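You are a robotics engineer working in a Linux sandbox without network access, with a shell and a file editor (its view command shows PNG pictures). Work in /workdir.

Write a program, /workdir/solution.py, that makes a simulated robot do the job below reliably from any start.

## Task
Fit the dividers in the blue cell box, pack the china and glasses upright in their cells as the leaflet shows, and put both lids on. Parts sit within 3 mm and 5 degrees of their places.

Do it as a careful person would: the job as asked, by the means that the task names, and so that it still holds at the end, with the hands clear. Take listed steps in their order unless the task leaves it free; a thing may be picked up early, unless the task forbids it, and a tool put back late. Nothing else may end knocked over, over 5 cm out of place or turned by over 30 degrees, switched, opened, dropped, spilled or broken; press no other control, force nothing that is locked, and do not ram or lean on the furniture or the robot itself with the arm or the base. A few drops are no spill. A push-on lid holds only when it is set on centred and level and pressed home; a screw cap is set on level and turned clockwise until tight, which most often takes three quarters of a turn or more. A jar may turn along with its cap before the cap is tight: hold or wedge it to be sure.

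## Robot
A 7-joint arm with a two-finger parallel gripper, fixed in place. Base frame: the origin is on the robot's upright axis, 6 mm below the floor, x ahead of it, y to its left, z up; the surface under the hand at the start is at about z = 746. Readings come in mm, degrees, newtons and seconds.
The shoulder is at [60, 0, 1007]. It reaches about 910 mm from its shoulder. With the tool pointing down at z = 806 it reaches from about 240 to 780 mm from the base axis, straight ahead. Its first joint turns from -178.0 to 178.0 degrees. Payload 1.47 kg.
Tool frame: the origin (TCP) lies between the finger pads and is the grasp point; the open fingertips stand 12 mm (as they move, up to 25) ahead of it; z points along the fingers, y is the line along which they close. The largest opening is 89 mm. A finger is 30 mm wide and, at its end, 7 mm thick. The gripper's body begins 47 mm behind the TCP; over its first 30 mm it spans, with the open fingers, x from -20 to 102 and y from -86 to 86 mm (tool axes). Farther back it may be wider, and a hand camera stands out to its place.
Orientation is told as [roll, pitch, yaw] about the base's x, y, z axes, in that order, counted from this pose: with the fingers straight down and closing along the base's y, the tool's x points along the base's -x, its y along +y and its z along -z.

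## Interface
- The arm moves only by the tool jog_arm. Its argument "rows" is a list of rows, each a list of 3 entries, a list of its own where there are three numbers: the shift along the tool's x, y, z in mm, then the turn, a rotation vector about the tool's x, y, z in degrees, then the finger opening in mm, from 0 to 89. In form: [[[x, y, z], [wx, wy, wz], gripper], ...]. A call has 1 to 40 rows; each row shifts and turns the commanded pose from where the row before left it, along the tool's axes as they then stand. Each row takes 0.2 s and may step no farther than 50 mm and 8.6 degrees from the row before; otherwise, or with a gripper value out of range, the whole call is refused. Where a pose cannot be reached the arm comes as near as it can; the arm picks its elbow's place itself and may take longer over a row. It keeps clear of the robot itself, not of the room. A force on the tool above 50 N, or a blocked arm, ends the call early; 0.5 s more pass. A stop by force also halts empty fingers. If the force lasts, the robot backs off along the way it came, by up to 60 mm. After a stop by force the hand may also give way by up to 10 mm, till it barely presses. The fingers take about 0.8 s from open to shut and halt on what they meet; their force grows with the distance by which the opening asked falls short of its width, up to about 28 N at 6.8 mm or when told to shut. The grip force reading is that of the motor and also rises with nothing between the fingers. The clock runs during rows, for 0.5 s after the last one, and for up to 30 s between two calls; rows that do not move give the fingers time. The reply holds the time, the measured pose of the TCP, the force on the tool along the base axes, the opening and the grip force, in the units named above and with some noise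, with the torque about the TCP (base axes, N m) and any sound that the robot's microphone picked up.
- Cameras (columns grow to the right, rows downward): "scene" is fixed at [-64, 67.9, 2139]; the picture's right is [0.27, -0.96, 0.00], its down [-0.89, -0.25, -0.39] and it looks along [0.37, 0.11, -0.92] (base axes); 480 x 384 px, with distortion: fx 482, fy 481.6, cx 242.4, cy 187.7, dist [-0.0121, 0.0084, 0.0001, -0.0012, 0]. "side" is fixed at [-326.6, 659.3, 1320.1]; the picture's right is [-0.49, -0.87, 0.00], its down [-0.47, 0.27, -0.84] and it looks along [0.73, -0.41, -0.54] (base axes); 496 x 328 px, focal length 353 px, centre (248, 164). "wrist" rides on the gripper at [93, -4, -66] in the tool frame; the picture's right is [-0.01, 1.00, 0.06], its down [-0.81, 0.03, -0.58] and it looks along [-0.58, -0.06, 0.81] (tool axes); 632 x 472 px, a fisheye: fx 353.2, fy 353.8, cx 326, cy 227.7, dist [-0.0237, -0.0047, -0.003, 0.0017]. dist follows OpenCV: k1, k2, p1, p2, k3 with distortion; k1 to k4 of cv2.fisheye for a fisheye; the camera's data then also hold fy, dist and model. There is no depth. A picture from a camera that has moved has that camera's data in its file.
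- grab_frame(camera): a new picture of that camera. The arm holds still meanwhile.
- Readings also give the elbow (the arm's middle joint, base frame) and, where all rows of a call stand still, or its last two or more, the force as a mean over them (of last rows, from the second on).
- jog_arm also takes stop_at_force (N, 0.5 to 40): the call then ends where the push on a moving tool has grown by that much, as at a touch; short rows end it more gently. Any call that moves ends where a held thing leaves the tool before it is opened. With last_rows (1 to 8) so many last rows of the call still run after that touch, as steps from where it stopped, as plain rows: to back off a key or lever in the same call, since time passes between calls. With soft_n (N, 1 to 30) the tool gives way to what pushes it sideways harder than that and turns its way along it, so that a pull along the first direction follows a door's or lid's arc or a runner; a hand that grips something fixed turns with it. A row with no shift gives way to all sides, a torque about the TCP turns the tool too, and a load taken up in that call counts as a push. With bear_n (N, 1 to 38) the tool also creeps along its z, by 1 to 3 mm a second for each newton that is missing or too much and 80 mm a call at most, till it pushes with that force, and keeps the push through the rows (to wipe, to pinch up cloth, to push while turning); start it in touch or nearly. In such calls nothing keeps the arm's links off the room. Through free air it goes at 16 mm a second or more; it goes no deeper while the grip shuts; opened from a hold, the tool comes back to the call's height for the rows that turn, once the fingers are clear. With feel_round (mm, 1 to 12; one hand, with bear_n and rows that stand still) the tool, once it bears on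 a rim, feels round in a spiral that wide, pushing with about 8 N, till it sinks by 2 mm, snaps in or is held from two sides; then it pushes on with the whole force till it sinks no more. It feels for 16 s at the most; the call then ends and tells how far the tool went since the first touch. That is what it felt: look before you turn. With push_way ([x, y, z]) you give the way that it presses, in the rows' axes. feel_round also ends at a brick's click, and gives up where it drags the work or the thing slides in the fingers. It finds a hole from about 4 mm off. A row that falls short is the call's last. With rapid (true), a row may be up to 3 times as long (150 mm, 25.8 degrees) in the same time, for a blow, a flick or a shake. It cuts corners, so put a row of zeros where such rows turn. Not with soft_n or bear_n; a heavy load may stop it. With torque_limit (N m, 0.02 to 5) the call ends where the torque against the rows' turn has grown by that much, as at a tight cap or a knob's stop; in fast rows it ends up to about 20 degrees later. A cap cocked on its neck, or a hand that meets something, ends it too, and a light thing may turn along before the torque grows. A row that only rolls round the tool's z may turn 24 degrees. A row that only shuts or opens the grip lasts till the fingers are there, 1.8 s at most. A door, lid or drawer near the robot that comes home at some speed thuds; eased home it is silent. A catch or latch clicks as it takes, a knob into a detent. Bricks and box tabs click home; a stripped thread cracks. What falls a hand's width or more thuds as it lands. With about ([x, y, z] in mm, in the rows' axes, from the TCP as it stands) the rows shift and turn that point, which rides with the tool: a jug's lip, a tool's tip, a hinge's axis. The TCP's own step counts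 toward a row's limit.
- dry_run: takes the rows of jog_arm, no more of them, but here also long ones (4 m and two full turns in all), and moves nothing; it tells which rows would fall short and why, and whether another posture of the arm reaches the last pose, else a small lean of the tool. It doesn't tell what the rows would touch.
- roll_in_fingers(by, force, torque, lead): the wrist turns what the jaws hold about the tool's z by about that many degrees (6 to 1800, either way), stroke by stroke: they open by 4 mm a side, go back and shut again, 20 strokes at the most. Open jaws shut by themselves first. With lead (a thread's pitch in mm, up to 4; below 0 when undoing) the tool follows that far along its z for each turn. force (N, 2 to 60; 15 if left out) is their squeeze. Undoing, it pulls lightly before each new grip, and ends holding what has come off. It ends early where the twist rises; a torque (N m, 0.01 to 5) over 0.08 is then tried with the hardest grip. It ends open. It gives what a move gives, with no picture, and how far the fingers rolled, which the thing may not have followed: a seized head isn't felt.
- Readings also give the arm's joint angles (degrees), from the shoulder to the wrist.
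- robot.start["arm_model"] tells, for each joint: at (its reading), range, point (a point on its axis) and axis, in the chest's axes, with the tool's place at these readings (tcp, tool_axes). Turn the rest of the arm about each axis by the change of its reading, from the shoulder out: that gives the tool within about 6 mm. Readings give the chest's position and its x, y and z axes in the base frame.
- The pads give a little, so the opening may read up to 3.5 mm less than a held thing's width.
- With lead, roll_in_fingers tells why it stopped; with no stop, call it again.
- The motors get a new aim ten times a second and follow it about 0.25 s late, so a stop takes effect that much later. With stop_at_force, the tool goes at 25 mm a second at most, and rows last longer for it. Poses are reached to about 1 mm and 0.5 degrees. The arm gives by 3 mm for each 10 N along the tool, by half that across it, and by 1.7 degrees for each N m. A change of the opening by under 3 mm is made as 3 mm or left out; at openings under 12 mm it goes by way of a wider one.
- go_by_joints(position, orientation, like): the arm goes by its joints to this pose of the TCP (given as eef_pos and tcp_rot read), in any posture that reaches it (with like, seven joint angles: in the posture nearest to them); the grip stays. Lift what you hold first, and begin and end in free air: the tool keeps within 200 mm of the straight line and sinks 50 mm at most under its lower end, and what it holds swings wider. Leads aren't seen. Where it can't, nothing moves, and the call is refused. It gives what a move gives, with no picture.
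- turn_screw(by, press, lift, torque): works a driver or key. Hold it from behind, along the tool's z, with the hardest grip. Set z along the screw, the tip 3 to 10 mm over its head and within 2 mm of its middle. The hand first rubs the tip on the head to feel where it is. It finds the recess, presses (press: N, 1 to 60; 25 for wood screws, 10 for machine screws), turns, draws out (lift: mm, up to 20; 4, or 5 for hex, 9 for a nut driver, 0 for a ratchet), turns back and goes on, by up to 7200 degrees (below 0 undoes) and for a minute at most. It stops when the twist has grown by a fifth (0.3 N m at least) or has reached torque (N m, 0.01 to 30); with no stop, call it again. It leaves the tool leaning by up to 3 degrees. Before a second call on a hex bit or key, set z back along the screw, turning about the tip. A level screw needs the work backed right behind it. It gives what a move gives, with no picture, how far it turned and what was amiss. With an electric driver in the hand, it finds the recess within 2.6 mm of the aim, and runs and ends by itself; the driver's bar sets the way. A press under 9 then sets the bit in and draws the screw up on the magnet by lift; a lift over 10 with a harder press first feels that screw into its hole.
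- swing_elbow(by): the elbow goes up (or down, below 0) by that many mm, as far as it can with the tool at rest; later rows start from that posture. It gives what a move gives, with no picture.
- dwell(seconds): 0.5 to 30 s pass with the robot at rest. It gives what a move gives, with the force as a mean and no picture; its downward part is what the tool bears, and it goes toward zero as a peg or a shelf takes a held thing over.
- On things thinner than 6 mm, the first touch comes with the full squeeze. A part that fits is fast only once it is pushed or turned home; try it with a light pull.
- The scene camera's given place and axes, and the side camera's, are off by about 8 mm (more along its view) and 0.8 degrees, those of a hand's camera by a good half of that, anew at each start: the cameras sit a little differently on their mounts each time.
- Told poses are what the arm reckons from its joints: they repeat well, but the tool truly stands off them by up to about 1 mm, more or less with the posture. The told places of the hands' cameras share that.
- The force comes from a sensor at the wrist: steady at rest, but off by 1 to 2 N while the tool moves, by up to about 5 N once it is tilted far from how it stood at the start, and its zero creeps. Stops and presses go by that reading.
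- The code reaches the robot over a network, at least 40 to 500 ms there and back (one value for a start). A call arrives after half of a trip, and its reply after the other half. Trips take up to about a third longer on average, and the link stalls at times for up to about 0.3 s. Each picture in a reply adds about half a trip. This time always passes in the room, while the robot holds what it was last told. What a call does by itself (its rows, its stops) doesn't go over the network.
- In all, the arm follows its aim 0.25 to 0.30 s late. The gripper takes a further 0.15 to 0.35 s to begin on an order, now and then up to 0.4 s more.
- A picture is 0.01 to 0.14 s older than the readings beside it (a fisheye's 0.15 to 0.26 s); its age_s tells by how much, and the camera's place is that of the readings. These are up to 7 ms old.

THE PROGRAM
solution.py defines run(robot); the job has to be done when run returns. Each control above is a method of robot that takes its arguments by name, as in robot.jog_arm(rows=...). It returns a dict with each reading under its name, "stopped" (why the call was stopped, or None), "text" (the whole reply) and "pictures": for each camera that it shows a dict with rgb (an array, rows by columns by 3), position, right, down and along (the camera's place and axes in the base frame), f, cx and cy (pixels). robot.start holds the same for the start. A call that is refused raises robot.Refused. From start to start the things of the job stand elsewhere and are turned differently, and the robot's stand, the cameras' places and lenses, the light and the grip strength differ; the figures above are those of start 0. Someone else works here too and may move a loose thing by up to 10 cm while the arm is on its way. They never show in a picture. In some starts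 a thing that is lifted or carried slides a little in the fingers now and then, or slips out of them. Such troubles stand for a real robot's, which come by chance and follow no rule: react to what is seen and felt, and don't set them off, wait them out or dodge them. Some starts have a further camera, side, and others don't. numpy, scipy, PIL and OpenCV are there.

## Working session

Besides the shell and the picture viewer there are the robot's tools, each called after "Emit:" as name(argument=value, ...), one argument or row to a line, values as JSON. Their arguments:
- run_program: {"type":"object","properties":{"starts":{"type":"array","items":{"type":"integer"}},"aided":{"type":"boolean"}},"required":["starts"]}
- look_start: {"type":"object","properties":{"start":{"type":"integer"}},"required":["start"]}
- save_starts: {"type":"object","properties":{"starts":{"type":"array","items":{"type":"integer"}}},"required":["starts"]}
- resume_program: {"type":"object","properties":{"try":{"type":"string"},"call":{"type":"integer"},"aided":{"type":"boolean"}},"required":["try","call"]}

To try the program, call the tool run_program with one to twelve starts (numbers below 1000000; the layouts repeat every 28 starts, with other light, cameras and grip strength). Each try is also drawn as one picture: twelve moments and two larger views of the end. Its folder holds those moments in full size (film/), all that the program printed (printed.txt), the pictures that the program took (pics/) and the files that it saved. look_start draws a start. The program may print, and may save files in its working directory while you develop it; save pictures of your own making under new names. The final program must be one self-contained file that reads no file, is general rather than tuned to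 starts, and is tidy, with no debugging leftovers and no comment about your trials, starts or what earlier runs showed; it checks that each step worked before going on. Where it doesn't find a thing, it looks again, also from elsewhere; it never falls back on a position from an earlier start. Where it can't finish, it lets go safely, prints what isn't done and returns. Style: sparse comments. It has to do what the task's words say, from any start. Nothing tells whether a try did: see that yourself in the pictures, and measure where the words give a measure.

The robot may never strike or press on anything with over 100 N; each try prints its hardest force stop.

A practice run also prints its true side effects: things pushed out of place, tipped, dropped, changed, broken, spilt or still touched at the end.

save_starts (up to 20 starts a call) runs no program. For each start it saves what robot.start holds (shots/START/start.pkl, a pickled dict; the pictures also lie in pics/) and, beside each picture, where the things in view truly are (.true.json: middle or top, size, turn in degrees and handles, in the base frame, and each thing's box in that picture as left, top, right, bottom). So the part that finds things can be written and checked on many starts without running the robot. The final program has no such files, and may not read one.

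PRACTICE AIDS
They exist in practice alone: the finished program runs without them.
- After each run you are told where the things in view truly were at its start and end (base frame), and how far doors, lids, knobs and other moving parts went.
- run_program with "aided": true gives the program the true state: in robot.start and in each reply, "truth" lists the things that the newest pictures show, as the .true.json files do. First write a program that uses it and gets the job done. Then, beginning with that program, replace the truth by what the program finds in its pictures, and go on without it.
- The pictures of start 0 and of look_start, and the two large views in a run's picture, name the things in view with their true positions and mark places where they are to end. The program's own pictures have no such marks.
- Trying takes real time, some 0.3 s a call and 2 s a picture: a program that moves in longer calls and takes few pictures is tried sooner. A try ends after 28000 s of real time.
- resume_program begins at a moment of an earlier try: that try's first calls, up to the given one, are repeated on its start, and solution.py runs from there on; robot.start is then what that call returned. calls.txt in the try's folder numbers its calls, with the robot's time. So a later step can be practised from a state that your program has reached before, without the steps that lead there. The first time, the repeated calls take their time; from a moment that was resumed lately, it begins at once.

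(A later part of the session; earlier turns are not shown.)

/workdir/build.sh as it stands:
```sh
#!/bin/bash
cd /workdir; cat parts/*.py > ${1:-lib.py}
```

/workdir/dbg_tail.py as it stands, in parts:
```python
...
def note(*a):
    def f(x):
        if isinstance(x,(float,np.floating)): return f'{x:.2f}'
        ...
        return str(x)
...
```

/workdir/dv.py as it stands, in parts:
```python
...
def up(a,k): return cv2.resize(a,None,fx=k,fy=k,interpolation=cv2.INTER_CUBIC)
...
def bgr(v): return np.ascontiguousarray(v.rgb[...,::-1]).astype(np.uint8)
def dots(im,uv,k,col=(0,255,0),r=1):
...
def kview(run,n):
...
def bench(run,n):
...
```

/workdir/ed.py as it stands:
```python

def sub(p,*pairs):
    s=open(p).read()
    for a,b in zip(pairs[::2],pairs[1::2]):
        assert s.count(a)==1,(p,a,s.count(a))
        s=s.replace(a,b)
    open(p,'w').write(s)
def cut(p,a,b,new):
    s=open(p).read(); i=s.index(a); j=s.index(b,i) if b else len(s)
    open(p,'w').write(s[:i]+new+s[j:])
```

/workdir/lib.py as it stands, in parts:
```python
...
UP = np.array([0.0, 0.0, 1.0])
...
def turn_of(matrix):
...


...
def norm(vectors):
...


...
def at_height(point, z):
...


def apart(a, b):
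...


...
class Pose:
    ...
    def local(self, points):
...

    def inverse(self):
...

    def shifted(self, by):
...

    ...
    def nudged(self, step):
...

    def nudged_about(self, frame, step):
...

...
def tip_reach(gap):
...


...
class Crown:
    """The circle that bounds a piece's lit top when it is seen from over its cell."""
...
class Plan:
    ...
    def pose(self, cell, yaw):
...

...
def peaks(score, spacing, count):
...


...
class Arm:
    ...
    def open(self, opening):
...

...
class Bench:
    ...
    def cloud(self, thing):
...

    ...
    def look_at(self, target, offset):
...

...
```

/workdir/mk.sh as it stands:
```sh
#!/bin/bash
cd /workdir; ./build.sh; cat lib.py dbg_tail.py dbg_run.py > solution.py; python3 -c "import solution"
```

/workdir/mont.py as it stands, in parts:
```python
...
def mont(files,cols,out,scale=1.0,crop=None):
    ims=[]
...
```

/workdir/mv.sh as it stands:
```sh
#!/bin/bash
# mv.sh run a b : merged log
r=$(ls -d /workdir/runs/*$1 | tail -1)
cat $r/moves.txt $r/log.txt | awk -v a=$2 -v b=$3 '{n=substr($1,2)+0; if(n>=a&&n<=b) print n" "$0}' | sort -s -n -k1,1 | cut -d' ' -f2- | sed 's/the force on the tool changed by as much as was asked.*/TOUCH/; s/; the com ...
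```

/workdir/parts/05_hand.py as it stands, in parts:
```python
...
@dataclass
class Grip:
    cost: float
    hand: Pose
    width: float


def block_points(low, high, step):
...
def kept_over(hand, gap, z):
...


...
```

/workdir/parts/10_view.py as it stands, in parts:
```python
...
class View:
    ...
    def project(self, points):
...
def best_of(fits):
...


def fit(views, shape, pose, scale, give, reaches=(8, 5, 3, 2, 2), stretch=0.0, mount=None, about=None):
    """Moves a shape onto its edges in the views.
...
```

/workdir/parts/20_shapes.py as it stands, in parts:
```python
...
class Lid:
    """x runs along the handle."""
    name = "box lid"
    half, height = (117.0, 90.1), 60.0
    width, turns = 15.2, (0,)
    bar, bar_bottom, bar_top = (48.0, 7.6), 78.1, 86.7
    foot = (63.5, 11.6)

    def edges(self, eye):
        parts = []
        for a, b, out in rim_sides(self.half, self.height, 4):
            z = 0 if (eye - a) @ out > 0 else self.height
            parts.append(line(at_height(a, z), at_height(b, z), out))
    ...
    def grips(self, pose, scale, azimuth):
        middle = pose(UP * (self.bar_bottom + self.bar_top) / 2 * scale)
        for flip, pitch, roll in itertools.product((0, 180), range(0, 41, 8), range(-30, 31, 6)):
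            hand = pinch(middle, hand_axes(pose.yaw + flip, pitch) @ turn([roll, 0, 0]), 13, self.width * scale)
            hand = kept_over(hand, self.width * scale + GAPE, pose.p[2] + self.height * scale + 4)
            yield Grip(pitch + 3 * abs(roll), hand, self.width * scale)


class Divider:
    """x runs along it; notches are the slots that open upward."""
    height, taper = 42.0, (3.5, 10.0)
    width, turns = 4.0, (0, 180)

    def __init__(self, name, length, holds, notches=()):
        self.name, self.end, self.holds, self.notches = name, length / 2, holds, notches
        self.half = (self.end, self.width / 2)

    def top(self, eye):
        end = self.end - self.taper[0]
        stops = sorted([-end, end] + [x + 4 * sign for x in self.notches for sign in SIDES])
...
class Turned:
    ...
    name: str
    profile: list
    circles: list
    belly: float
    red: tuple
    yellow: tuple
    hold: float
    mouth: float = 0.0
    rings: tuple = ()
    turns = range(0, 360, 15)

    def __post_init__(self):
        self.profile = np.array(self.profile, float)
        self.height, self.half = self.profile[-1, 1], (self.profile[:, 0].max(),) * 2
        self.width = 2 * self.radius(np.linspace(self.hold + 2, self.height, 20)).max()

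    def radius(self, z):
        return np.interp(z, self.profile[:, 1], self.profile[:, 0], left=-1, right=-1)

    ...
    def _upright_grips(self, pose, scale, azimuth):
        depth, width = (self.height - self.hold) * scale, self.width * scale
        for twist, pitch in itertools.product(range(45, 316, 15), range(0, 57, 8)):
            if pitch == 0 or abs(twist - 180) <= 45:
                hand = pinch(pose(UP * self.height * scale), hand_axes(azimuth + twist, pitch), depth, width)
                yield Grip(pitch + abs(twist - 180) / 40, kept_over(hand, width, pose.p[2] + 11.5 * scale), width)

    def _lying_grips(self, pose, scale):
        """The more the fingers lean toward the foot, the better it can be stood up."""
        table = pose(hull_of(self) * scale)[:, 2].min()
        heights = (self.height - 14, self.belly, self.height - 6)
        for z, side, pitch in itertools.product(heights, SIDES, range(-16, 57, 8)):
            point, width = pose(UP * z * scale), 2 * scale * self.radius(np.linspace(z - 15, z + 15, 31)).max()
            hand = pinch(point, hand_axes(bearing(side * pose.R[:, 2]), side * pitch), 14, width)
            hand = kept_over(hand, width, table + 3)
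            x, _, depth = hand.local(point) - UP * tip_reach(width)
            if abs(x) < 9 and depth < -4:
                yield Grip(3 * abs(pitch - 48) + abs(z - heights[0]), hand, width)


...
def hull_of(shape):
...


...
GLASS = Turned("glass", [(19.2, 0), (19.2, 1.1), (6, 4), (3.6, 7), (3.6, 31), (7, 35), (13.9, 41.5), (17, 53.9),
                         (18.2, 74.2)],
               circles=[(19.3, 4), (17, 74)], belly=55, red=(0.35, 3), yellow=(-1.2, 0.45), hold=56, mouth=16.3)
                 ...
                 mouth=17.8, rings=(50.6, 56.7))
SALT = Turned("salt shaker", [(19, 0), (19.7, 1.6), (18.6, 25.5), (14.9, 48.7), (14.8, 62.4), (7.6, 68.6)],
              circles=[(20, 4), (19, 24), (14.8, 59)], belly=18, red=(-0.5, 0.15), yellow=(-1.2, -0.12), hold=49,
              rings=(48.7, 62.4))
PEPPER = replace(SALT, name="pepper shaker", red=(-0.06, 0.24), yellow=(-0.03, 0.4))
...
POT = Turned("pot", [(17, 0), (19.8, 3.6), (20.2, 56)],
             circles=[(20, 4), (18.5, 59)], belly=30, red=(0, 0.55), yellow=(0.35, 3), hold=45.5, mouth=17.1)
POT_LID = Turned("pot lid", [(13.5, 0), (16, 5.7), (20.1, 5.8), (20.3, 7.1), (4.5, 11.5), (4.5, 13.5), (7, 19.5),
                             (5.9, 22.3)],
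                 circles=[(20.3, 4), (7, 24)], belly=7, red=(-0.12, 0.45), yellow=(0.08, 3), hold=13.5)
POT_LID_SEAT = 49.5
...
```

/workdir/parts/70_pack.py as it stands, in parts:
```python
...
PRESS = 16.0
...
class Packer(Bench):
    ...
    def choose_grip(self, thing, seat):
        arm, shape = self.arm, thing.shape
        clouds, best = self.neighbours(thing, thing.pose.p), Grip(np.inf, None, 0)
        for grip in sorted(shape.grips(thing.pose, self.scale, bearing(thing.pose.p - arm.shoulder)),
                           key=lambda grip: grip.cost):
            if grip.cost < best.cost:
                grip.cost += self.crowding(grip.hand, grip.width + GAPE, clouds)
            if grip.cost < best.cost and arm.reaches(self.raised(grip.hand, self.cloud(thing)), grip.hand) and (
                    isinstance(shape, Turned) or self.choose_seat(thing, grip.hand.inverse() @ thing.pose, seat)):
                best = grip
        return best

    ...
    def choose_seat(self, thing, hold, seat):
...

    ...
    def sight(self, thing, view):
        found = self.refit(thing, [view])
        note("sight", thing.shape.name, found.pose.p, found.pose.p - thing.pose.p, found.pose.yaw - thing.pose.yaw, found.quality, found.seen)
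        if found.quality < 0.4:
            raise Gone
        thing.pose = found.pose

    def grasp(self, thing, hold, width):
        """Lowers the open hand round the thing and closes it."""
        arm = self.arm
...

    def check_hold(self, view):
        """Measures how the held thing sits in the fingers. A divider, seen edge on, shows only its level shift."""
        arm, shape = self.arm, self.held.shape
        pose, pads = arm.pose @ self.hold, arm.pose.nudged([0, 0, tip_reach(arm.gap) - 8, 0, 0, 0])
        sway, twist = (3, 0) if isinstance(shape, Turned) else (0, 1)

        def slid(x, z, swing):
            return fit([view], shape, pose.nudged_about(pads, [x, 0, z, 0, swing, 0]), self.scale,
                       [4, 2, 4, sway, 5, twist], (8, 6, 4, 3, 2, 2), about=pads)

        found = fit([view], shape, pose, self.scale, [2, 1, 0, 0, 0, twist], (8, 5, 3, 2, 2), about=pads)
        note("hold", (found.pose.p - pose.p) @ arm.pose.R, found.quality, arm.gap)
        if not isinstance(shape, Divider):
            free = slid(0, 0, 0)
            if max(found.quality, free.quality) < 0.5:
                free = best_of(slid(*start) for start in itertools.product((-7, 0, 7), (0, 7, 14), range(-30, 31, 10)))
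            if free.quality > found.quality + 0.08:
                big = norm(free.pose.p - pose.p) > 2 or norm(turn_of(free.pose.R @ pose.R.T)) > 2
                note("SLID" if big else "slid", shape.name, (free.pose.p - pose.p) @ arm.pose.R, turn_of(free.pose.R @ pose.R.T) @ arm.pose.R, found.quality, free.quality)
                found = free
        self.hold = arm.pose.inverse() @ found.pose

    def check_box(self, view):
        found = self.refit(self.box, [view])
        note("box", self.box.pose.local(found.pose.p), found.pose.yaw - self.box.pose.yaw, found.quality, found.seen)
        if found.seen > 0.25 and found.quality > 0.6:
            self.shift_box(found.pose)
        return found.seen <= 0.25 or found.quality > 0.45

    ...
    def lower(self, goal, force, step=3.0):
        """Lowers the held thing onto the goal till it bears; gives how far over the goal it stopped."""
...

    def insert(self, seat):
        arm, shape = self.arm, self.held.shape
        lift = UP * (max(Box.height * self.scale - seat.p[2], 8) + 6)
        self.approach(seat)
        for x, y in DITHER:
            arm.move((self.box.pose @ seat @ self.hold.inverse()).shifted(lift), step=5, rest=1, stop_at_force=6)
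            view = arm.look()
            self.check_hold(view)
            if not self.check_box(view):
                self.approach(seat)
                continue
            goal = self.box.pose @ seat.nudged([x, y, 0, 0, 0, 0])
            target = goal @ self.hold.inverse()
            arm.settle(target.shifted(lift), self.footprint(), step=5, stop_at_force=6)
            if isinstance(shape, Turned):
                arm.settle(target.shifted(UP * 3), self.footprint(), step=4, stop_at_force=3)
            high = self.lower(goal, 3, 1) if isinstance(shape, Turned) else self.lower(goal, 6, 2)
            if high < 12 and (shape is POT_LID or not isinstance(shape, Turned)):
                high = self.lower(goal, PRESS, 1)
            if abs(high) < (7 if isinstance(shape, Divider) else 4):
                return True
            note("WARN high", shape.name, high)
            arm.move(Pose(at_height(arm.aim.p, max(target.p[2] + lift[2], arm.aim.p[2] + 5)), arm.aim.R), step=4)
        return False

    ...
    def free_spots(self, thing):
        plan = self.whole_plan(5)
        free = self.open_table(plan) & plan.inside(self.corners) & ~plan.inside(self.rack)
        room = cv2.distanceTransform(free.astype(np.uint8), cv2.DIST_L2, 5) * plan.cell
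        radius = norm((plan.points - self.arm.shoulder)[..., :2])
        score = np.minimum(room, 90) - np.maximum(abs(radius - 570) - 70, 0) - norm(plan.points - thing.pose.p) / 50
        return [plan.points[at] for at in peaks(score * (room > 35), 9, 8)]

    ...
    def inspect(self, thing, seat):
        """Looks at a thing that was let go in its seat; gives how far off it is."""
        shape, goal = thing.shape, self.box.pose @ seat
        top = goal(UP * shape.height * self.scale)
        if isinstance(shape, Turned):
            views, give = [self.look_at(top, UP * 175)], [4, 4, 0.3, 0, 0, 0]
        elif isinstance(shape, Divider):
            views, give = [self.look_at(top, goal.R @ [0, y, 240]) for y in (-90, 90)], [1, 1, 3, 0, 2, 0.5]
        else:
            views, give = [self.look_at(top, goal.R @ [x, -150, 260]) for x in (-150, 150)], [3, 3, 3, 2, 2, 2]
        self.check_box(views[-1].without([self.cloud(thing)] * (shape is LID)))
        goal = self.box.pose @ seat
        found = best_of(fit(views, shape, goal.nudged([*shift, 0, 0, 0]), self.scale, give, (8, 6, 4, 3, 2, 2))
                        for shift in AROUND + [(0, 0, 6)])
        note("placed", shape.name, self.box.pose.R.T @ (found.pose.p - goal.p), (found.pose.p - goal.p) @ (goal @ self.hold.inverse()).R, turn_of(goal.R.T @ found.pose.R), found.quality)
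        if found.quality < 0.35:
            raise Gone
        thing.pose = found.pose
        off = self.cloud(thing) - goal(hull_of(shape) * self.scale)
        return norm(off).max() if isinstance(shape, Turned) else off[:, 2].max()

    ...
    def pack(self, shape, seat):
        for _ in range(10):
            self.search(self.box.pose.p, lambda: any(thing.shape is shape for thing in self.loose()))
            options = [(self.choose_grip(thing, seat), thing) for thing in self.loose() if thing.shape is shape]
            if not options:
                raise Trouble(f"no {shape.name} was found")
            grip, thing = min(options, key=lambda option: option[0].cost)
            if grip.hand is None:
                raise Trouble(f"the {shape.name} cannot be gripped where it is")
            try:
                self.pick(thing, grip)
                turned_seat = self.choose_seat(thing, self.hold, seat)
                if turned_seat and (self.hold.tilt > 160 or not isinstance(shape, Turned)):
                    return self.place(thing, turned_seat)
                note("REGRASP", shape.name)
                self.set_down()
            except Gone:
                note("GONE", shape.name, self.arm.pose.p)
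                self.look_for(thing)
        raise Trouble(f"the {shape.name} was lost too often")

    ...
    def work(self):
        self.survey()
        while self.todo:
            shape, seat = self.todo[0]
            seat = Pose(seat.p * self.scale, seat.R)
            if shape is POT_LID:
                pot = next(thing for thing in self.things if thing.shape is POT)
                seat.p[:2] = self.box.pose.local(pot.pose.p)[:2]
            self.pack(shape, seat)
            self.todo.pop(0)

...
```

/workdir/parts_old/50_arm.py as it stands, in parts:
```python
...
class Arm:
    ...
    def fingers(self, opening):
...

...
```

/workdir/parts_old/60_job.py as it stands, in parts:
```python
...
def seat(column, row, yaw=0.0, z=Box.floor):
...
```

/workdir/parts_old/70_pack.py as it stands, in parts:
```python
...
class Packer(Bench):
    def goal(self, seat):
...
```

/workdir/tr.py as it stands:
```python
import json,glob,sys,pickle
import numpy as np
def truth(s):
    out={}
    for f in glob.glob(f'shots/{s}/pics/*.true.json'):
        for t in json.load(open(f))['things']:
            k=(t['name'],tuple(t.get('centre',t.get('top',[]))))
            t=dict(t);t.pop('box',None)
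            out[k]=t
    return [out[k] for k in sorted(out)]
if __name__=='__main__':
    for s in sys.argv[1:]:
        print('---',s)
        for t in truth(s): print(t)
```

```bash
cd /workdir && cat > t29.py <<'E'
from dv import *
ims=[]
for run,n in [(30,486),(30,515),(30,553),(33,478),(33,549),(30,600),(30,675),(30,705),(33,692),(33,724)]:
    run=f'runs/014_start{run}'; b=bench(run,n); v=kview(run,n); sh,seat=b.todo[0]; goal=b.box.pose@Pose(seat.p*b.scale,seat.R)
    im=up(bgr(v),3); dots(im,v.project(goal(Crown(sh).rim.points*b.scale))[::2],3)
    x,y=(3*v.project(goal(UP*sh.height))).astype(int); ims.append(im[y-180:y+180,x-180:x+180])
mont(ims,5,'v/m1.png')
E
python3 t29.py; ./mv.sh 014_start33 693 724 130;  ./mv.sh 014_start30 460 486 130 | grep -v " t="
```

```text
#693 t=1076.5 [237.2,290.2,863.1] [0,0.1,-121.7] F=[-0.5,-0.5,-0.4] T=[0.08,-0.08,0.0] gap=88.8 gf=0.1 q=[41,-17,18,152,7,44,-5.0]
#694 t=1077.3 [237.2,290.3,863.1] [0,0.1,-121.7] F=[-0.5,-0.4,-0.4] T=[0.06,-0.08,0.0] gap=88.8 gf=0.1 q=[41,-17,18,152,7,44,-5.0]
#695 sight pot lid [237.3 289.0 731.9] [0.3 -0.3 -0.0] -0.00 0.90 1.00
#696 t=1079.1 [237.1,288.6,863.2] [0,0.1,-121.4] F=[-0.2,-0.3,-0.3] T=[0.04,-0.03,-0.01] gap=27.1 gf=0.1 q=[41,-17,18,152,7,44,-6.
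#697 t=1083.5 [237,289.1,770.0] [0,0.1,-121.4] F=[-0.8,-0.5,-0.3] T=[0.07,-0.13,0.0] gap=27.1 gf=0.1 q=[39,0,19,156,-0,24,0.0]  
#698 sight pot lid [237.2 288.8 731.9] [-0.1 -0.3 0.0] 0.00 0.62 0.57
#699 t=1084.7 [237,287.7,770.2] [0,0.1,-121.4] F=[-0.2,-0.4,-0.2] T=[0.06,-0.04,0.0] gap=27.1 gf=0.2 q=[39,0,19,156,-0,24,-0.0]  
#700 t=1085.7 [237.1,289.1,770.2] [0,0.1,-121.4] F=[-0.4,-0.5,-0.3] T=[0.08,-0.07,0.0] gap=27.1 gf=0.0 q=[39,0,19,156,-0,24,0.0]  
#701 t=1087.5 [237.1,289.1,771.1] [0,0.1,-121.4] F=[-0.5,-0.7,-0.4] T=[0.08,-0.08,0.0] gap=14.5 gf=27.9 q=[39,0,19,156,-0,24,0.0] 
#702 closed 14.50 13.98 [0.2 0.1 39.2] [0.0 0.0 38.7] [-0.5 -0.7 -0.4]
#703 t=1092.7 [237.3,288.9,878.6] [0,0.1,-121.4] F=[-0.5,-0.2,-0.8] T=[0.02,-0.08,0.0] gap=14.5 gf=27.6 q=[41,-19,18,151,8,47,-6.0
#704 hold [-0.2 -0.3 -0.0] 0.74 14.50
#705 t=1094.9 [396,304.3,877.4] [-0.2,0,-131.7] F=[-0.4,-0.6,-0.9] T=[0.07,-0.07,0.0] gap=14.5 gf=27.5 q=[31,4,12,128,-1,48,-6.0] 
#706 t=1095.7 [395.5,304.4,878.4] [-0.2,0.1,-131.7] F=[-0.1,-0.5,-0.9] T=[0.06,-0.01,0.0] gap=14.5 gf=28.2 q=[31,4,12,128,-1,48,-6
#707 hold [0.1 0.6 -0.0] 0.67 14.50
#707 box [0.2 0.2 -0.0] -0.07 0.88 0.55
#708 t=1097.0 [394.8,305.1,877.9] [0.3,0,-131.1] F=[-0.3,-0.3,-0.7] T=[0.04,-0.05,0.01] gap=14.5 gf=27.8 q=[31,4,12,128,-1,48,-5.0
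#709 t=1097.9 [395.8,306,877.9] [0.3,0,-131.7] F=[-0.2,-0.3,-0.5] T=[0.02,-0.05,-0.01] gap=14.5 gf=27.9 q=[31,4,12,128,-1,48,-5.0]
#710 t=1100.3 [394.8,304.5,840.1] [-0.2,0,-131.6] F=[-0.3,-0.5,0.0] T=[0.06,-0.03,0.0] gap=14.5 gf=27.8 q=[31,8,12,131,-2,42,-5.0]
#711 hold [0.2 -0.3 -0.0] 0.73 14.50
#711 box [-0.1 0.4 0.0] -0.01 0.93 0.30
#712 t=1101.4 [394.9,304.6,840.2] [-0.2,0,-131.6] F=[-0.2,-0.6,-0.1] T=[0.08,-0.02,0.0] gap=14.5 gf=28.4 q=[31,8,12,131,-2,42,-5.0
#713 t=1102.5 [395.7,305.6,840.1] [-0.2,0,-131.6] F=[-0.4,-0.5,-0.2] T=[0.07,-0.05,0.0] gap=14.5 gf=28.0 q=[31,8,12,130,-2,42,-5.0
#714 t=1103.5 [395.5,305.7,840.0] [0.3,0,-131.6] F=[-0.4,-0.6,-0.4] T=[0.08,-0.05,0.0] gap=14.5 gf=27.8 q=[31,8,12,130,-3,42,-4.0]
#715 t=1104.9 [395.9,304.2,828.8] [-0.2,0.5,-131.6] F=[0,-0.6,-0.2] T=[0.08,0,0.01] gap=14.5 gf=27.8 q=[31,9,11,131,-2,39,-4.0]  
#716 t=1105.9 [395.2,305.1,828.7] [0.3,-0.1,-131.6] F=[-0.3,-0.7,-0.7] T=[0.1,-0.05,0.0] gap=14.5 gf=27.6 q=[31,9,11,131,-3,40,-4.
#717 t=1107.7 [395.6,305.5,826.2] [0.3,-0.1,-131.6] F=[0,-0.2,0.0] T=[0.04,-0.03,0.0] gap=14.5 gf=27.9 q=[31,10,11,131,-3,40,-3.0]
#717 lowered 3 [0.1 0.5 0.1] [0.0 -0.2 0.0] True
#718 t=1110.4 [396.9,306.9,826.5] [0.4,0.3,-131.6] F=[-0.9,-0.8,0.4] T=[0.06,-0.05,0.0] gap=14.5 gf=27.9 q=[31,10,12,131,-4,39,-3.
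#718 lowered 16.00 [1.4 1.9 0.4] [-0.9 -0.8 0.4] True
#719 t=1112.0 [397.8,307.5,826.6] [0.4,0.3,-131.6] F=[-0.4,-0.5,-0.2] T=[0.06,-0.04,0.0] gap=22.8 gf=0.1 q=[31,10,11,131,-4,39,-3.
#720 t=1113.7 [397.2,307.4,851.5] [0.4,0.3,-131.6] F=[0,-0.3,-0.5] T=[0.03,0,-0.02] gap=23.1 gf=0.0 q=[31,7,12,130,-2,43,-4.0]  
#721 t=1114.5 [396.8,307.2,863.1] [0.4,0.3,-131.6] F=[-0.4,-0.2,-0.4] T=[0.02,-0.05,0.0] gap=23.1 gf=0.0 q=[31,5,12,129,-2,45,-4.0
#722 t=1116.9 [357.4,254,892.1] [0.1,19.9,-127.6] F=[-0.3,-0.2,-0.7] T=[0.05,-0.06,-0.01] gap=88.8 gf=0.1 q=[33,-20,7,157,16,24,-2
#723 t=1117.7 [357.4,254,893.0] [0.1,19.9,-127.6] F=[-0.2,-0.3,-0.7] T=[0.07,-0.05,-0.01] gap=88.8 gf=0.2 q=[33,-20,7,157,16,24,-2
#724 box [0.0 -0.2 -0.0] 0.05 0.91 0.63
#724 placed pot lid [-0.4 1.3 0.1] [1.4 -0.2 -0.1] [0.0 0.0 0.0] 0.73
#724 grip box lid 32.00 [765.0 24.1 825.2 235.7 -0.0 32.0 -0.0]
#460 sight salt shaker [314.2 283.1 734.7] [-0.2 -0.3 0.1] 0.00 0.72 1.00
#463 sight salt shaker [314.3 282.9 735.1] [0.1 -0.1 0.4] 0.01 0.60 1.00
#468 closed 30.90 30.96 [0.0 -0.1 75.6] [0.0 0.0 75.8] [0.5 -0.8 -0.2]
#470 hold [-0.1 -0.0 -0.0] 0.75 30.90
#473 hold [0.8 -0.3 0.0] 0.65 30.90
#473 slid salt shaker [1.1 -0.4 -0.5] [0.9 0.0 -0.0] 0.65 0.78
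#473 box [-0.2 0.3 0.2] -0.01 0.71 0.50
#477 hold [-0.9 -0.9 -0.0] 0.66 30.90
#477 SLID salt shaker [-1.6 -1.3 0.1] [0.6 -0.7 -0.0] 0.66 0.76
#477 box [-0.2 -0.2 0.2] -0.03 0.91 0.42
#480 lowered 3 [0.5 -0.6 0.8] [0.5 -0.7 -0.3] True
#486 box [0.1 0.3 0.1] 0.05 0.84 0.59
#486 placed salt shaker [2.9 1.0 0.0] [1.1 2.9 0.1] [0.0 0.0 0.0] 0.69
#486 WARN correct salt shaker [1.0 -2.9 0.0]
```

View /workdir/v/m1.png

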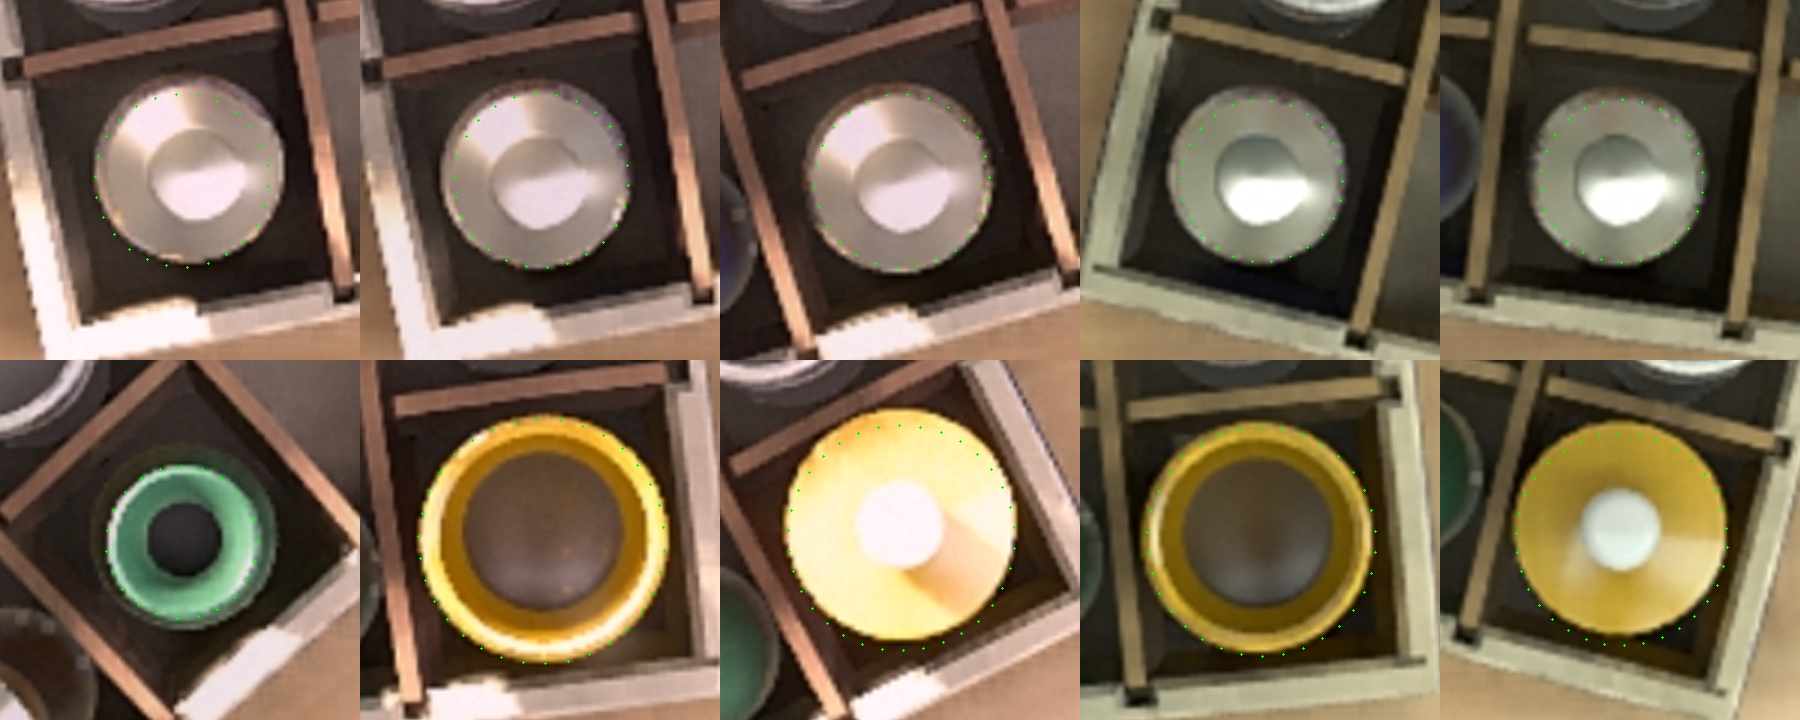

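```bash
cd /workdir && python3 - <<'E'
from ed import *
p='parts/20_shapes.py'
sub(p,'(14.9, 48.7), (14.8, 62.4), (7.6, 68.6)]','(15.05, 48.7), (15.1, 62.2), (7.6, 68.6)]','rings=(48.7, 62.4)','rings=(48.7, 62.2)',
'width, turns = 15.2, (0,)','width, turns, play = 15.2, (0,), (4, 3, 4, 5, 5, 3)',
'width, turns = 4.0, (0, 180)','width, turns, play = 4.0, (0, 180), (2, 1, 0, 0, 0, 1)',
'''    rings: tuple = ()
''','''    rings: tuple = ()
    play: tuple = (3, 0, 4, 2, 5, 0)
''','yellow=(0.08, 3), hold=13.5)','yellow=(0.08, 3), hold=13.5,\n                 play=(3, 0, 3, 0, 0, 0))')
p='parts/70_pack.py'
cut(p,'    def check_hold(','    def check_box(','''    def check_hold(self, view):
        """Measures how the held thing sits in the fingers. China counts as having slid only where that is plain."""
        arm, shape = self.arm, self.held.shape
        pose, pads = arm.pose @ self.hold, arm.pose.nudged([0, 0, tip_reach(arm.gap) - 8, 0, 0, 0])

        def measured(start, play):
            return fit([view], shape, start, self.scale, play, (10, 7, 4, 3, 2, 2), about=pads)

        found = measured(pose, shape.play)
        for slide in np.random.default_rng(0).normal(size=(40, 6)) * np.linspace(0.7, 3, 40)[:, None] * shape.play:
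            if found.quality < 0.8 and not isinstance(shape, Divider):
                found = best_of([found, measured(found.pose.nudged_about(pads, slide), shape.play)])
        moved = norm(found.pose(hull_of(shape)) - pose(hull_of(shape))).max()
        note("hold", shape.name, (found.pose.p - pose.p) @ arm.pose.R, turn_of(found.pose.R @ pose.R.T) @ arm.pose.R, measured(pose, [1, 1, 0, 0, 0, 0]).quality, found.quality, arm.gap)
        if not isinstance(shape, Turned) or (
                moved > 2.2 and found.quality > measured(pose, [1, 1, 0, 0, 0, 0]).quality + 0.15):
            if moved > 2.2: note("SLID", shape.name, (found.pose.p - pose.p) @ arm.pose.R, turn_of(found.pose.R @ pose.R.T) @ arm.pose.R, found.quality)
            self.hold = arm.pose.inverse() @ found.pose

''')
E
./build.sh; cat > t30.py <<'E'
from dv import *
def nt(*a):
    if a[0]=='hold': print(n,a[1][:7],a[2].round(1),a[3].round(1),'%.2f %.2f'%a[4:6])
    else: print('   ^^ SLID')
lib.note=nt
np.set_printoptions(precision=1)
for run in sys.argv[1:]:
    hold=None
    for l in open(run+'/log.txt'):
        w=l.split(); n=int(w[0][1:])
        if w[1]=='closed': hold=None; k=0
        if w[1]!='hold': continue
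        b=bench(run,n); k+=1
        if isinstance(b.held.shape,Divider) or k>4 or (b.held.shape is GLASS and k>1): continue
        if hold: b.hold=hold
        b.check_hold(kview(run,n)); hold=b.hold
E
python3 t30.py runs/014_start30 runs/014_start33
```

```text
226 glass [-0.1 -0.1 -0.3] [ 0.1 -0.1  0. ] 0.82 0.84
259 glass [-0.3  0.1  0.3] [-0.1 -0.2 -0. ] 0.77 0.81
292 glass [ 0.5  0.3 -0.1] [-0.2 -0.3 -0. ] 0.80 0.81
320 glass [-0.5  0.4  0.2] [-0.4 -0.4 -0. ] 0.79 0.81
349 egg cup [ 1.4 -0.2 -1.1] [0.2 0.5 0. ] 0.59 0.70
352 egg cup [ 2.  -0.2 -0.8] [0.1 0.7 0. ] 0.66 0.78
356 egg cup [ 1.   0.1 -0.3] [-0.1  0.3 -0. ] 0.78 0.78
379 egg cup [ 1.5  0.1 -0.9] [-0.1  0.5 -0. ] 0.66 0.80
382 egg cup [ 1.6  0.1 -0.6] [-0.1  0.7 -0. ] 0.67 0.79
386 egg cup [-0.2  0.5 -0. ] [-0.3 -0.  -0. ] 0.76 0.78
409 egg cup [ 0.9 -0.2 -0.6] [ 0.2  0.5 -0. ] 0.79 0.89
412 egg cup [ 1.3 -0.4 -0.7] [0.4 0.7 0. ] 0.70 0.80
416 egg cup [ 0.1 -0.2  0.1] [ 0.1  0.1 -0. ] 0.78 0.76
438 egg cup [-0.2 -0.2  4.3] [ 0.3  0.2 -0. ] 0.38 0.82
   ^^ SLID
442 egg cup [ 0.  -0.1  0.4] [0.1 0.4 0. ] 0.79 0.73
446 egg cup [ 0.1  0.3 -0. ] [-0.3  0.1  0. ] 0.79 0.81
470 salt sh [-0.2  0.2  0.3] [-0.2  0.4  0. ] 0.73 0.78
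473 salt sh [ 0.8 -0.4  0. ] [ 0.7  0.6 -0. ] 0.62 0.82
477 salt sh [-0.7 -1.7  0. ] [ 1.6 -0.2 -0. ] 0.63 0.73
527 pepper  [ 0.6 -0.2 -0.2] [0.2 0.3 0. ] 0.71 0.77
530 pepper  [ 0.7 -0.4 -0.3] [0.4 0.5 0. ] 0.64 0.76
534 pepper  [ 0.1 -1.   3.7] [ 0.9  0.  -0. ] 0.46 0.79
   ^^ SLID
540 pepper  [-2.1  1.8  0. ] [-1.5 -1.8 -0. ] 0.57 0.75
   ^^ SLID
581 vase [ 1.1  0.7 -1.5] [-0.5 -0.7 -0. ] 0.58 0.70
584 vase [ 0.9  0.1 -1.3] [-0.  -0.8 -0. ] 0.68 0.78
588 vase [ 2.6  0.4 -5.4] [-0.2 -2.5 -0. ] 0.65 0.73
659 pot [ 0.4  0.1 -0.3] [-0.2 -0.1  0. ] 0.76 0.81
662 pot [ 0.2 -0.4 -0.3] [0.4 0.2 0. ] 0.82 0.82
666 pot [0.3 0.  0. ] [-0.  0.  0.] 0.83 0.82
686 pot lid [-1.   0.   1.6] [ 0. -0.  0.] 0.62 0.65
689 pot lid [ 0.3 -0.  -0.8] [ 0. -0. -0.] 0.52 0.61
693 pot lid [ 1.  -0.  -1.6] [-0.  0. -0.] 0.67 0.72
746 box lid [0.1 1.9 0.2] [ 2.2 -0.7 -3.4] 0.19 0.95
   ^^ SLID
750 box lid [-0.  -0.4 -0.7] [-0.1 -0.2  0.2] 0.86 0.96
754 box lid [-1.1 -8.7  1.7] [ 4.8 -0.   3.4] 0.18 0.98
   ^^ SLID
759 box lid [-4. -2. -4.] [ 1.4 -4.   0.8] 0.27 0.98
   ^^ SLID
226 glass [ 0.2 -0.1 -0.4] [ 0.1 -0.1 -0. ] 0.79 0.81
253 glass [ 0.3 -0.1 -0. ] [ 0.1 -0.  -0. ] 0.79 0.81
284 glass [ 0.1 -0.1 -0.5] [ 0.4 -0.  -0. ] 0.73 0.82
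313 glass [ 0.2 -0.2  0. ] [ 0.3  0.7 -0. ] 0.63 0.70
342 egg cup [ 1.2 -0.2 -0.1] [ 0.2  0.5 -0. ] 0.86 0.93
345 egg cup [ 1.5 -0.2 -0.5] [ 0.2  0.7 -0. ] 0.81 0.90
349 egg cup [ 0.5 -0.1 -0.1] [0.1 0.2 0. ] 0.83 0.86
371 egg cup [ 1.4 -0.2 -0.3] [0.2 0.4 0. ] 0.87 0.94
374 egg cup [ 1.7 -0.3 -0.8] [0.3 0.6 0. ] 0.81 0.92
378 egg cup [ 0.2 -0.3  0. ] [ 0.3 -0.   0. ] 0.86 0.83
398 egg cup [ 1.2 -0.3 -0.6] [ 0.3  0.5 -0. ] 0.80 0.92
401 egg cup [ 1.2 -0.4 -1.1] [0.4 0.6 0. ] 0.72 0.88
405 egg cup [ 0.3 -0.2 -0.4] [0.2 0.1 0. ] 0.85 0.88
428 egg cup [0.1 1.  3.6] [-1.1  0.6 -0. ] 0.69 0.85
   ^^ SLID
432 egg cup [ 0.3  0.1 -1.1] [ 0.3  1.  -0. ] 0.62 0.79
436 egg cup [ 0. -0. -1.] [ 0.4  0.7 -0.1] 0.69 0.77
461 salt sh [0.1 0.2 3.1] [-0.2  0.  -0. ] 0.52 0.80
   ^^ SLID
465 salt sh [ 1.1 -0.1  1.8] [ 0.1  0.5 -0. ] 0.68 0.85
   ^^ SLID
469 salt sh [-0.9  0.5  0.3] [-0.5 -0.4  0. ] 0.76 0.80
532 pepper  [ 0.1  0.4 -0.4] [ 0.1  0.4 -0. ] 0.70 0.73
535 pepper  [ 0.9 -0.1 -0.4] [ 0.5  1.3 -0. ] 0.67 0.78
539 pepper  [ 0.9  0.1 -1.3] [-0.1  0.2 -0. ] 0.68 0.76
603 vase [ 0.8 -0.5 -0.5] [ 0.5 -0.1 -0. ] 0.72 0.77
606 vase [ 1.2 -0.9 -1.1] [0.7 0.1 0. ] 0.60 0.78
610 vase [ 0.8  0.4 -0.9] [-0.3 -0.1 -0. ] 0.71 0.76
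676 pot [ 0.5 -0.3 -0.2] [0.4 0.1 0. ] 0.86 0.90
679 pot [ 0.4 -0.6 -0.5] [0.6 0.  0. ] 0.88 0.93
683 pot [ 0.6 -0.2 -0.7] [0.2 0.1 0. ] 0.81 0.86
704 pot lid [ 1.3 -0.  -2.1] [ 0.  0. -0.] 0.74 0.70
707 pot lid [ 0.1 -0.  -0.3] [ 0.  0. -0.] 0.67 0.65
711 pot lid [ 0.5 -0.  -0.6] [0. 0. 0.] 0.73 0.76
735 box lid [-0.   0.1  0.5] [0.  0.1 0. ] 0.95 0.99
738 box lid [ 0.2  0.4 -0.2] [-0.1  0.  -0.2] 0.95 0.99
742 box lid [ 0.1  0.  -0.1] [ 0.  -0.1  0. ] 0.98 0.99
```

```bash
cd /workdir && python3 - <<'E'
from ed import *
p='parts/70_pack.py'
sub(p,'moved > 2.2 and found','moved > 2.8 and found',
'''            if high < 12 and (shape is POT_LID or not isinstance(shape, Turned)):
                high = self.lower(goal, PRESS, 1)
''','''            if high < 12 and (shape is POT_LID or not isinstance(shape, Turned)):
                high = self.lower(goal, 8 if shape is POT_LID else PRESS, 1)
''',
'''            views, give = [self.look_at(top, UP * 175)], [4, 4, 0.3, 0, 0, 0]''','''            views, give = [self.look_at(top, UP * 175)], [4, 4, 4, 0, 0, 0]''',
'''        found = best_of(fit(views, shape, goal.nudged([*shift, 0, 0, 0]), self.scale, give, (8, 6, 4, 3, 2, 2))
''','''        outline = Crown(shape) if isinstance(shape, Turned) else shape
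        found = best_of(fit(views, outline, goal.shifted(shift), self.scale, give, (8, 6, 4, 3, 2, 2))
''',
'''        thing.pose = found.pose
        off = self.cloud(thing) - goal(hull_of(shape) * self.scale)
        return norm(off).max() if isinstance(shape, Turned) else off[:, 2].max()
''','''        if isinstance(shape, Turned):
            thing.pose = Pose(at_height(found.pose.p, goal.p[2]), goal.R)
            return apart(thing.pose.p, goal.p)
        thing.pose = found.pose
        return (self.cloud(thing) - goal(hull_of(shape) * self.scale))[:, 2].max()
''',
'''                    isinstance(shape, Turned) or self.choose_seat(thing, grip.hand.inverse() @ thing.pose, seat)):''',
'''                    isinstance(shape, Turned) or not grip.square
                    or self.choose_seat(thing, grip.hand.inverse() @ thing.pose, seat)):''',
'''                turned_seat = self.choose_seat(thing, self.hold, seat)
                if turned_seat and (self.hold.tilt > 160 or not isinstance(shape, Turned)):
''','''                turned_seat = grip.square and self.choose_seat(thing, self.hold, seat)
                if turned_seat:
''',
'''            seat = Pose(seat.p * self.scale, seat.R)
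            if shape is POT_LID:
                pot = next(thing for thing in self.things if thing.shape is POT)
                seat.p[:2] = self.box.pose.local(pot.pose.p)[:2]
            self.pack(shape, seat)
''','''            self.pack(shape, Pose(seat.p * self.scale, seat.R))
''',
'''* plan.cell
        radius''','''* plan.cell
        room -= np.hypot(*thing.shape.half) * self.scale
        radius''','''        score = np.minimum(room, 90) - np.maximum(abs(radius - 570) - 70, 0) - norm(plan.points - thing.pose.p) / 50
        return [plan.points[at] for at in peaks(score * (room > 35), 9, 8)]''','''        score = np.minimum(room, 60) - np.maximum(abs(radius - 570) - 70, 0) - norm(plan.points - thing.pose.p) / 50
        return [plan.points[at] for at in peaks((score + 150) * (room > 8), 9, 8)]''')
sub('parts/05_hand.py','''class Grip:
''','''class Grip:
    """A grip that is not square serves only to move a thing to where it can be taken squarely."""
''','    width: float\n','    width: float\n    square: bool = True\n')
sub('parts/20_shapes.py','yield Grip(pitch + 3 * abs(roll), hand, self.width * scale)','yield Grip(pitch + 6 * abs(roll), hand, self.width * scale, roll == 0)',
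'''                yield Grip(pitch + abs(twist - 180) / 40, kept_over(hand, width, pose.p[2] + 11.5 * scale), width)''',
'''                hand = kept_over(hand, width, pose.p[2] + 11.5 * scale)
                yield Grip(pitch + abs(twist - 180) / 40, hand, width, pitch < 20)''','abs(z - heights[0]), hand, width)','abs(z - heights[0]), hand, width, False)')
E
./mk.sh
```

```text
(no output)
```

Emit:
run_program(
  starts=[34,37,41,43],
)

```text
start 34: the program ran to its end; ended at 1087 s after 672 calls; force stops 0; side effects: none; picture: runs/015_start34/film.png
truly, at the start (base frame, mm): long divider middle [713.0, -117.0, 770.0], turned 121.0 degrees; long divider middle [669.0, -143.0, 770.0], turned 121.0 degrees; short divider middle [691.0, -130.0, 770.0], turned 121.0 degrees; short divider middle [646.0, -157.0, 770.0], turned 121.0 degrees; short divider middle [624.0, -170.0, 770.0], turned 121.0 degrees; cordial glass middle [378.0, 274.0, 781.0], turned 28.0 degrees; cordial glass middle [389.0, 582.0, 781.0], turned -107.0 degrees; cordial glass middle [442.0, 537.0, 781.0], turned 35.0 degrees; cordial glass middle [760.0, 302.0, 781.0], turned -155.0 degrees; egg cup middle [216.0, 569.0, 774.0], turned -168.0 degrees; egg cup middle [519.0, 450.0, 774.0], turned -118.0 degrees; egg cup middle [396.0, 440.0, 774.0], turned 141.0 degrees; egg cup middle [315.0, 485.0, 774.0], turned 88.0 degrees; salt shaker middle [416.0, 325.0, 779.0], turned -117.0 degrees; pepper shaker middle [655.0, 401.0, 779.0], turned -68.0 degrees; posy vase middle [521.0, 347.0, 781.0], turned -72.0 degrees
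truly, at the end (base frame, mm): long divider middle [647.0, 208.0, 769.0], turned -66.0 degrees; long divider middle [596.0, 185.0, 769.0], turned -66.0 degrees; short divider middle [621.0, 196.0, 769.0], turned -156.0 degrees; short divider middle [598.0, 247.0, 769.0], turned 24.0 degrees; cordial glass middle [639.0, 297.0, 786.0], turned 10.0 degrees; cordial glass middle [684.0, 193.0, 786.0], turned 161.0 degrees; cordial glass middle [662.0, 244.0, 786.0], turned -56.0 degrees; cordial glass middle [707.0, 142.0, 786.0], turned 143.0 degrees; egg cup middle [656.0, 120.0, 779.0], turned 144.0 degrees; egg cup middle [588.0, 273.0, 779.0], turned -135.0 degrees; egg cup middle [609.0, 222.0, 779.0], turned -161.0 degrees; egg cup middle [631.0, 171.0, 779.0], turned 142.0 degrees; salt shaker middle [537.0, 251.0, 784.0], turned -135.0 degrees; pepper shaker middle [560.0, 199.0, 784.0], turned -85.0 degrees; posy vase middle [581.0, 148.0, 786.0], turned -90.0 degrees; mustard pot middle [604.0, 97.0, 776.0], turned -115.0 degrees
#137 WARN high short divider 37.18
#143 WARN high short divider 37.30
#205 SLID short divider [2.8 0.2 -0.0] [-0.0 0.0 -0.0] 0.69
#211 WARN high short divider 36.67
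#216 WARN high short divider 36.68
#548 GONE pot [489.0 57.2 814.8]
#627 SLID box lid [-1.5 2.9 -0.1] [2.8 -2.3 -5.9] 0.94
#627 REGRASP box lid

start 37: the program ran to its end; ended at 1169 s after 695 calls; force stops 0; side effects: none; picture: runs/015_start37/film.png
truly, at the start (base frame, mm): long divider middle [566.0, -313.0, 772.0], turned 80.0 degrees; long divider middle [513.0, -304.0, 772.0], turned 80.0 degrees; short divider middle [540.0, -308.0, 772.0], turned 80.0 degrees; short divider middle [487.0, -299.0, 772.0], turned 80.0 degrees; short divider middle [460.0, -295.0, 772.0], turned 80.0 degrees; cordial glass middle [426.0, -22.0, 783.0], turned 59.0 degrees; cordial glass middle [688.0, 419.0, 783.0], turned 25.0 degrees; cordial glass middle [610.0, 298.0, 783.0], turned 23.0 degrees; cordial glass middle [453.0, 363.0, 783.0], turned -138.0 degrees; egg cup middle [784.0, 470.0, 776.0], turned 46.0 degrees; egg cup middle [710.0, 267.0, 776.0], turned -110.0 degrees; egg cup middle [480.0, 180.0, 776.0], turned -39.0 degrees; egg cup middle [415.0, 494.0, 776.0], turned -23.0 degrees; salt shaker middle [584.0, 401.0, 781.0], turned -8.0 degrees; pepper shaker middle [507.0, 495.0, 781.0], turned -160.0 degrees; posy vase middle [397.0, 243.0, 784.0], turned -120.0 degrees
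truly, at the end (base frame, mm): long divider middle [610.0, 3.0, 771.0], turned 96.0 degrees; long divider middle [552.0, -3.0, 771.0], turned -84.0 degrees; short divider middle [581.0, 0.0, 771.0], turned -174.0 degrees; short divider middle [587.0, -58.0, 771.0], turned -174.0 degrees; short divider middle [575.0, 58.0, 771.0], turned -174.0 degrees; cordial glass middle [631.0, 93.0, 788.0], turned 81.0 degrees; cordial glass middle [649.0, -80.0, 788.0], turned -63.0 degrees; cordial glass middle [643.0, -23.0, 788.0], turned -65.0 degrees; cordial glass middle [637.0, 34.0, 788.0], turned 134.0 degrees; egg cup middle [625.0, 295.0, 776.0], turned 5.0 degrees; egg cup middle [588.0, -28.0, 781.0], turned -125.0 degrees; egg cup middle [572.0, 87.0, 781.0], turned -57.0 degrees; egg cup middle [579.0, 30.0, 781.0], turned -64.0 degrees; salt shaker middle [584.0, 401.0, 781.0], turned -8.0 degrees; pepper shaker middle [507.0, 495.0, 781.0], turned -160.0 degrees; posy vase middle [397.0, 243.0, 784.0], turned -120.0 degrees
Stopped: the egg cup does not go into its place
Not packed: egg cup, egg cup, salt shaker, pepper shaker, vase, pot, pot lid, box lid
#136 SLID short divider [2.3 0.5 0.0] [-0.0 0.0 0.2] 0.81
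#418 WARN correct egg cup [1.6 0.7 0.0]
#421 GONE egg cup [584.0 -29.5 828.2]
#588 REGRASP egg cup
#621 WARN high egg cup 65.53
#627 WARN high egg cup 65.53
#633 WARN high egg cup 65.13
#636 SLID egg cup [-2.7 0.1 -1.5] [-0.0 -1.6 0.1] 0.82
#639 WARN high egg cup 66.28
#645 WARN high egg cup 66.15
#651 WARN high egg cup 65.92
#657 WARN high egg cup 66.03
#663 WARN high egg cup 66.16
#669 WARN high egg cup 66.00
#675 WARN high egg cup 65.76
#678 SLID egg cup [-2.5 0.1 -0.7] [-0.1 -2.1 0.0] 0.81
#681 WARN high egg cup 66.17

start 41: the program ran to its end; ended at 1214 s after 653 calls; force stops 0; side effects: none; picture: runs/015_start41/film.png
truly, at the start (base frame, mm): long divider middle [614.0, 66.0, 771.0], turned 133.0 degrees; long divider middle [563.0, 20.0, 777.0], turned -50.0 degrees; short divider middle [583.0, 36.0, 777.0], turned 130.0 degrees; short divider middle [544.0, 4.0, 777.0], turned 130.0 degrees; short divider middle [525.0, -13.0, 777.0], turned 130.0 degrees; cordial glass middle [227.0, 685.0, 788.0], turned 39.0 degrees; cordial glass middle [205.0, 499.0, 788.0], turned -60.0 degrees; cordial glass middle [286.0, 566.0, 788.0], turned -118.0 degrees; cordial glass middle [249.0, 256.0, 788.0], turned -146.0 degrees; egg cup middle [253.0, 375.0, 781.0], turned 30.0 degrees; egg cup middle [134.0, 462.0, 781.0], turned 169.0 degrees; egg cup middle [301.0, 798.0, 781.0], turned -26.0 degrees; egg cup middle [199.0, 600.0, 781.0], turned -55.0 degrees; salt shaker middle [481.0, 148.0, 785.0], turned -160.0 degrees; pepper shaker middle [31.0, 671.0, 785.0], turned 43.0 degrees; posy vase middle [345.0, 480.0, 788.0], turned 145.0 degrees
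truly, at the end (base frame, mm): long divider middle [429.0, 338.0, 776.0], turned 137.0 degrees; long divider middle [392.0, 299.0, 776.0], turned -43.0 degrees; short divider middle [410.0, 318.0, 776.0], turned -133.0 degrees; short divider middle [450.0, 281.0, 776.0], turned -133.0 degrees; short divider middle [370.0, 355.0, 776.0], turned -133.0 degrees; cordial glass middle [508.0, 303.0, 792.0], turned -49.0 degrees; cordial glass middle [468.0, 339.0, 792.0], turned -144.0 degrees; cordial glass middle [427.0, 376.0, 792.0], turned 153.0 degrees; cordial glass middle [388.0, 415.0, 792.0], turned -146.0 degrees; egg cup middle [430.0, 300.0, 786.0], turned -48.0 degrees; egg cup middle [351.0, 375.0, 786.0], turned 140.0 degrees; egg cup middle [471.0, 263.0, 786.0], turned -24.0 degrees; egg cup middle [391.0, 339.0, 786.0], turned -84.0 degrees; salt shaker middle [313.0, 334.0, 790.0], turned -129.0 degrees; pepper shaker middle [353.0, 296.0, 790.0], turned 0.0 degrees; posy vase middle [393.0, 261.0, 793.0], turned 130.0 degrees
#427 REGRASP egg cup
#493 WARN correct salt shaker [1.9 -0.5 0.0]
#520 SLID pepper shaker [2.1 -0.4 -1.7] [0.7 0.3 -0.0] 0.76

start 43: the program ran to its end; ended at 1091 s after 677 calls; force stops 0; side effects: none; picture: runs/015_start43/film.png
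truly, at the start (base frame, mm): long divider middle [619.0, 28.0, 774.0], turned 131.0 degrees; long divider middle [582.0, -4.0, 774.0], turned 131.0 degrees; short divider middle [601.0, 12.0, 774.0], turned 131.0 degrees; short divider middle [564.0, -20.0, 774.0], turned 131.0 degrees; short divider middle [545.0, -36.0, 774.0], turned 131.0 degrees; cordial glass middle [180.0, 588.0, 784.0], turned 88.0 degrees; cordial glass middle [344.0, 446.0, 784.0], turned 144.0 degrees; cordial glass middle [353.0, 217.0, 784.0], turned 136.0 degrees; cordial glass middle [213.0, 527.0, 784.0], turned -137.0 degrees; egg cup middle [473.0, 756.0, 777.0], turned -5.0 degrees; egg cup middle [183.0, 412.0, 777.0], turned -120.0 degrees; egg cup middle [146.0, 516.0, 777.0], turned -65.0 degrees; egg cup middle [272.0, 441.0, 777.0], turned 69.0 degrees; salt shaker middle [308.0, 358.0, 782.0], turned -145.0 degrees; pepper shaker middle [99.0, 667.0, 782.0], turned 42.0 degrees; posy vase middle [411.0, 632.0, 784.0], turned 29.0 degrees
truly, at the end (base frame, mm): long divider middle [556.0, 334.0, 773.0], turned -54.0 degrees; long divider middle [513.0, 302.0, 773.0], turned -54.0 degrees; short divider middle [534.0, 318.0, 773.0], turned -144.0 degrees; short divider middle [503.0, 360.0, 773.0], turned -144.0 degrees; short divider middle [566.0, 275.0, 773.0], turned -143.0 degrees; cordial glass middle [625.0, 285.0, 789.0], turned -18.0 degrees; cordial glass middle [562.0, 371.0, 789.0], turned 57.0 degrees; cordial glass middle [530.0, 414.0, 789.0], turned 140.0 degrees; cordial glass middle [594.0, 328.0, 789.0], turned 122.0 degrees; egg cup middle [583.0, 254.0, 782.0], turned -18.0 degrees; egg cup middle [519.0, 339.0, 782.0], turned -164.0 degrees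; egg cup middle [552.0, 298.0, 782.0], turned -107.0 degrees; egg cup middle [488.0, 383.0, 782.0], turned 44.0 degrees; salt shaker middle [444.0, 350.0, 787.0], turned -156.0 degrees; pepper shaker middle [478.0, 309.0, 787.0], turned -14.0 degrees; posy vase middle [508.0, 265.0, 789.0], turned 3.0 degrees
#168 SLID short divider [2.6 -0.1 -0.0] [0.0 -0.0 -0.3] 0.67
#200 SLID short divider [2.2 -0.2 -0.0] [0.0 -0.0 -0.4] 0.67
#303 GONE glass [179.5 587.4 825.7]
#371 WARN correct egg cup [1.5 0.8 0.0]
#453 REGRASP egg cup
#511 SLID salt shaker [2.0 0.2 -2.0] [-0.0 -0.0 -0.0] 0.80
```

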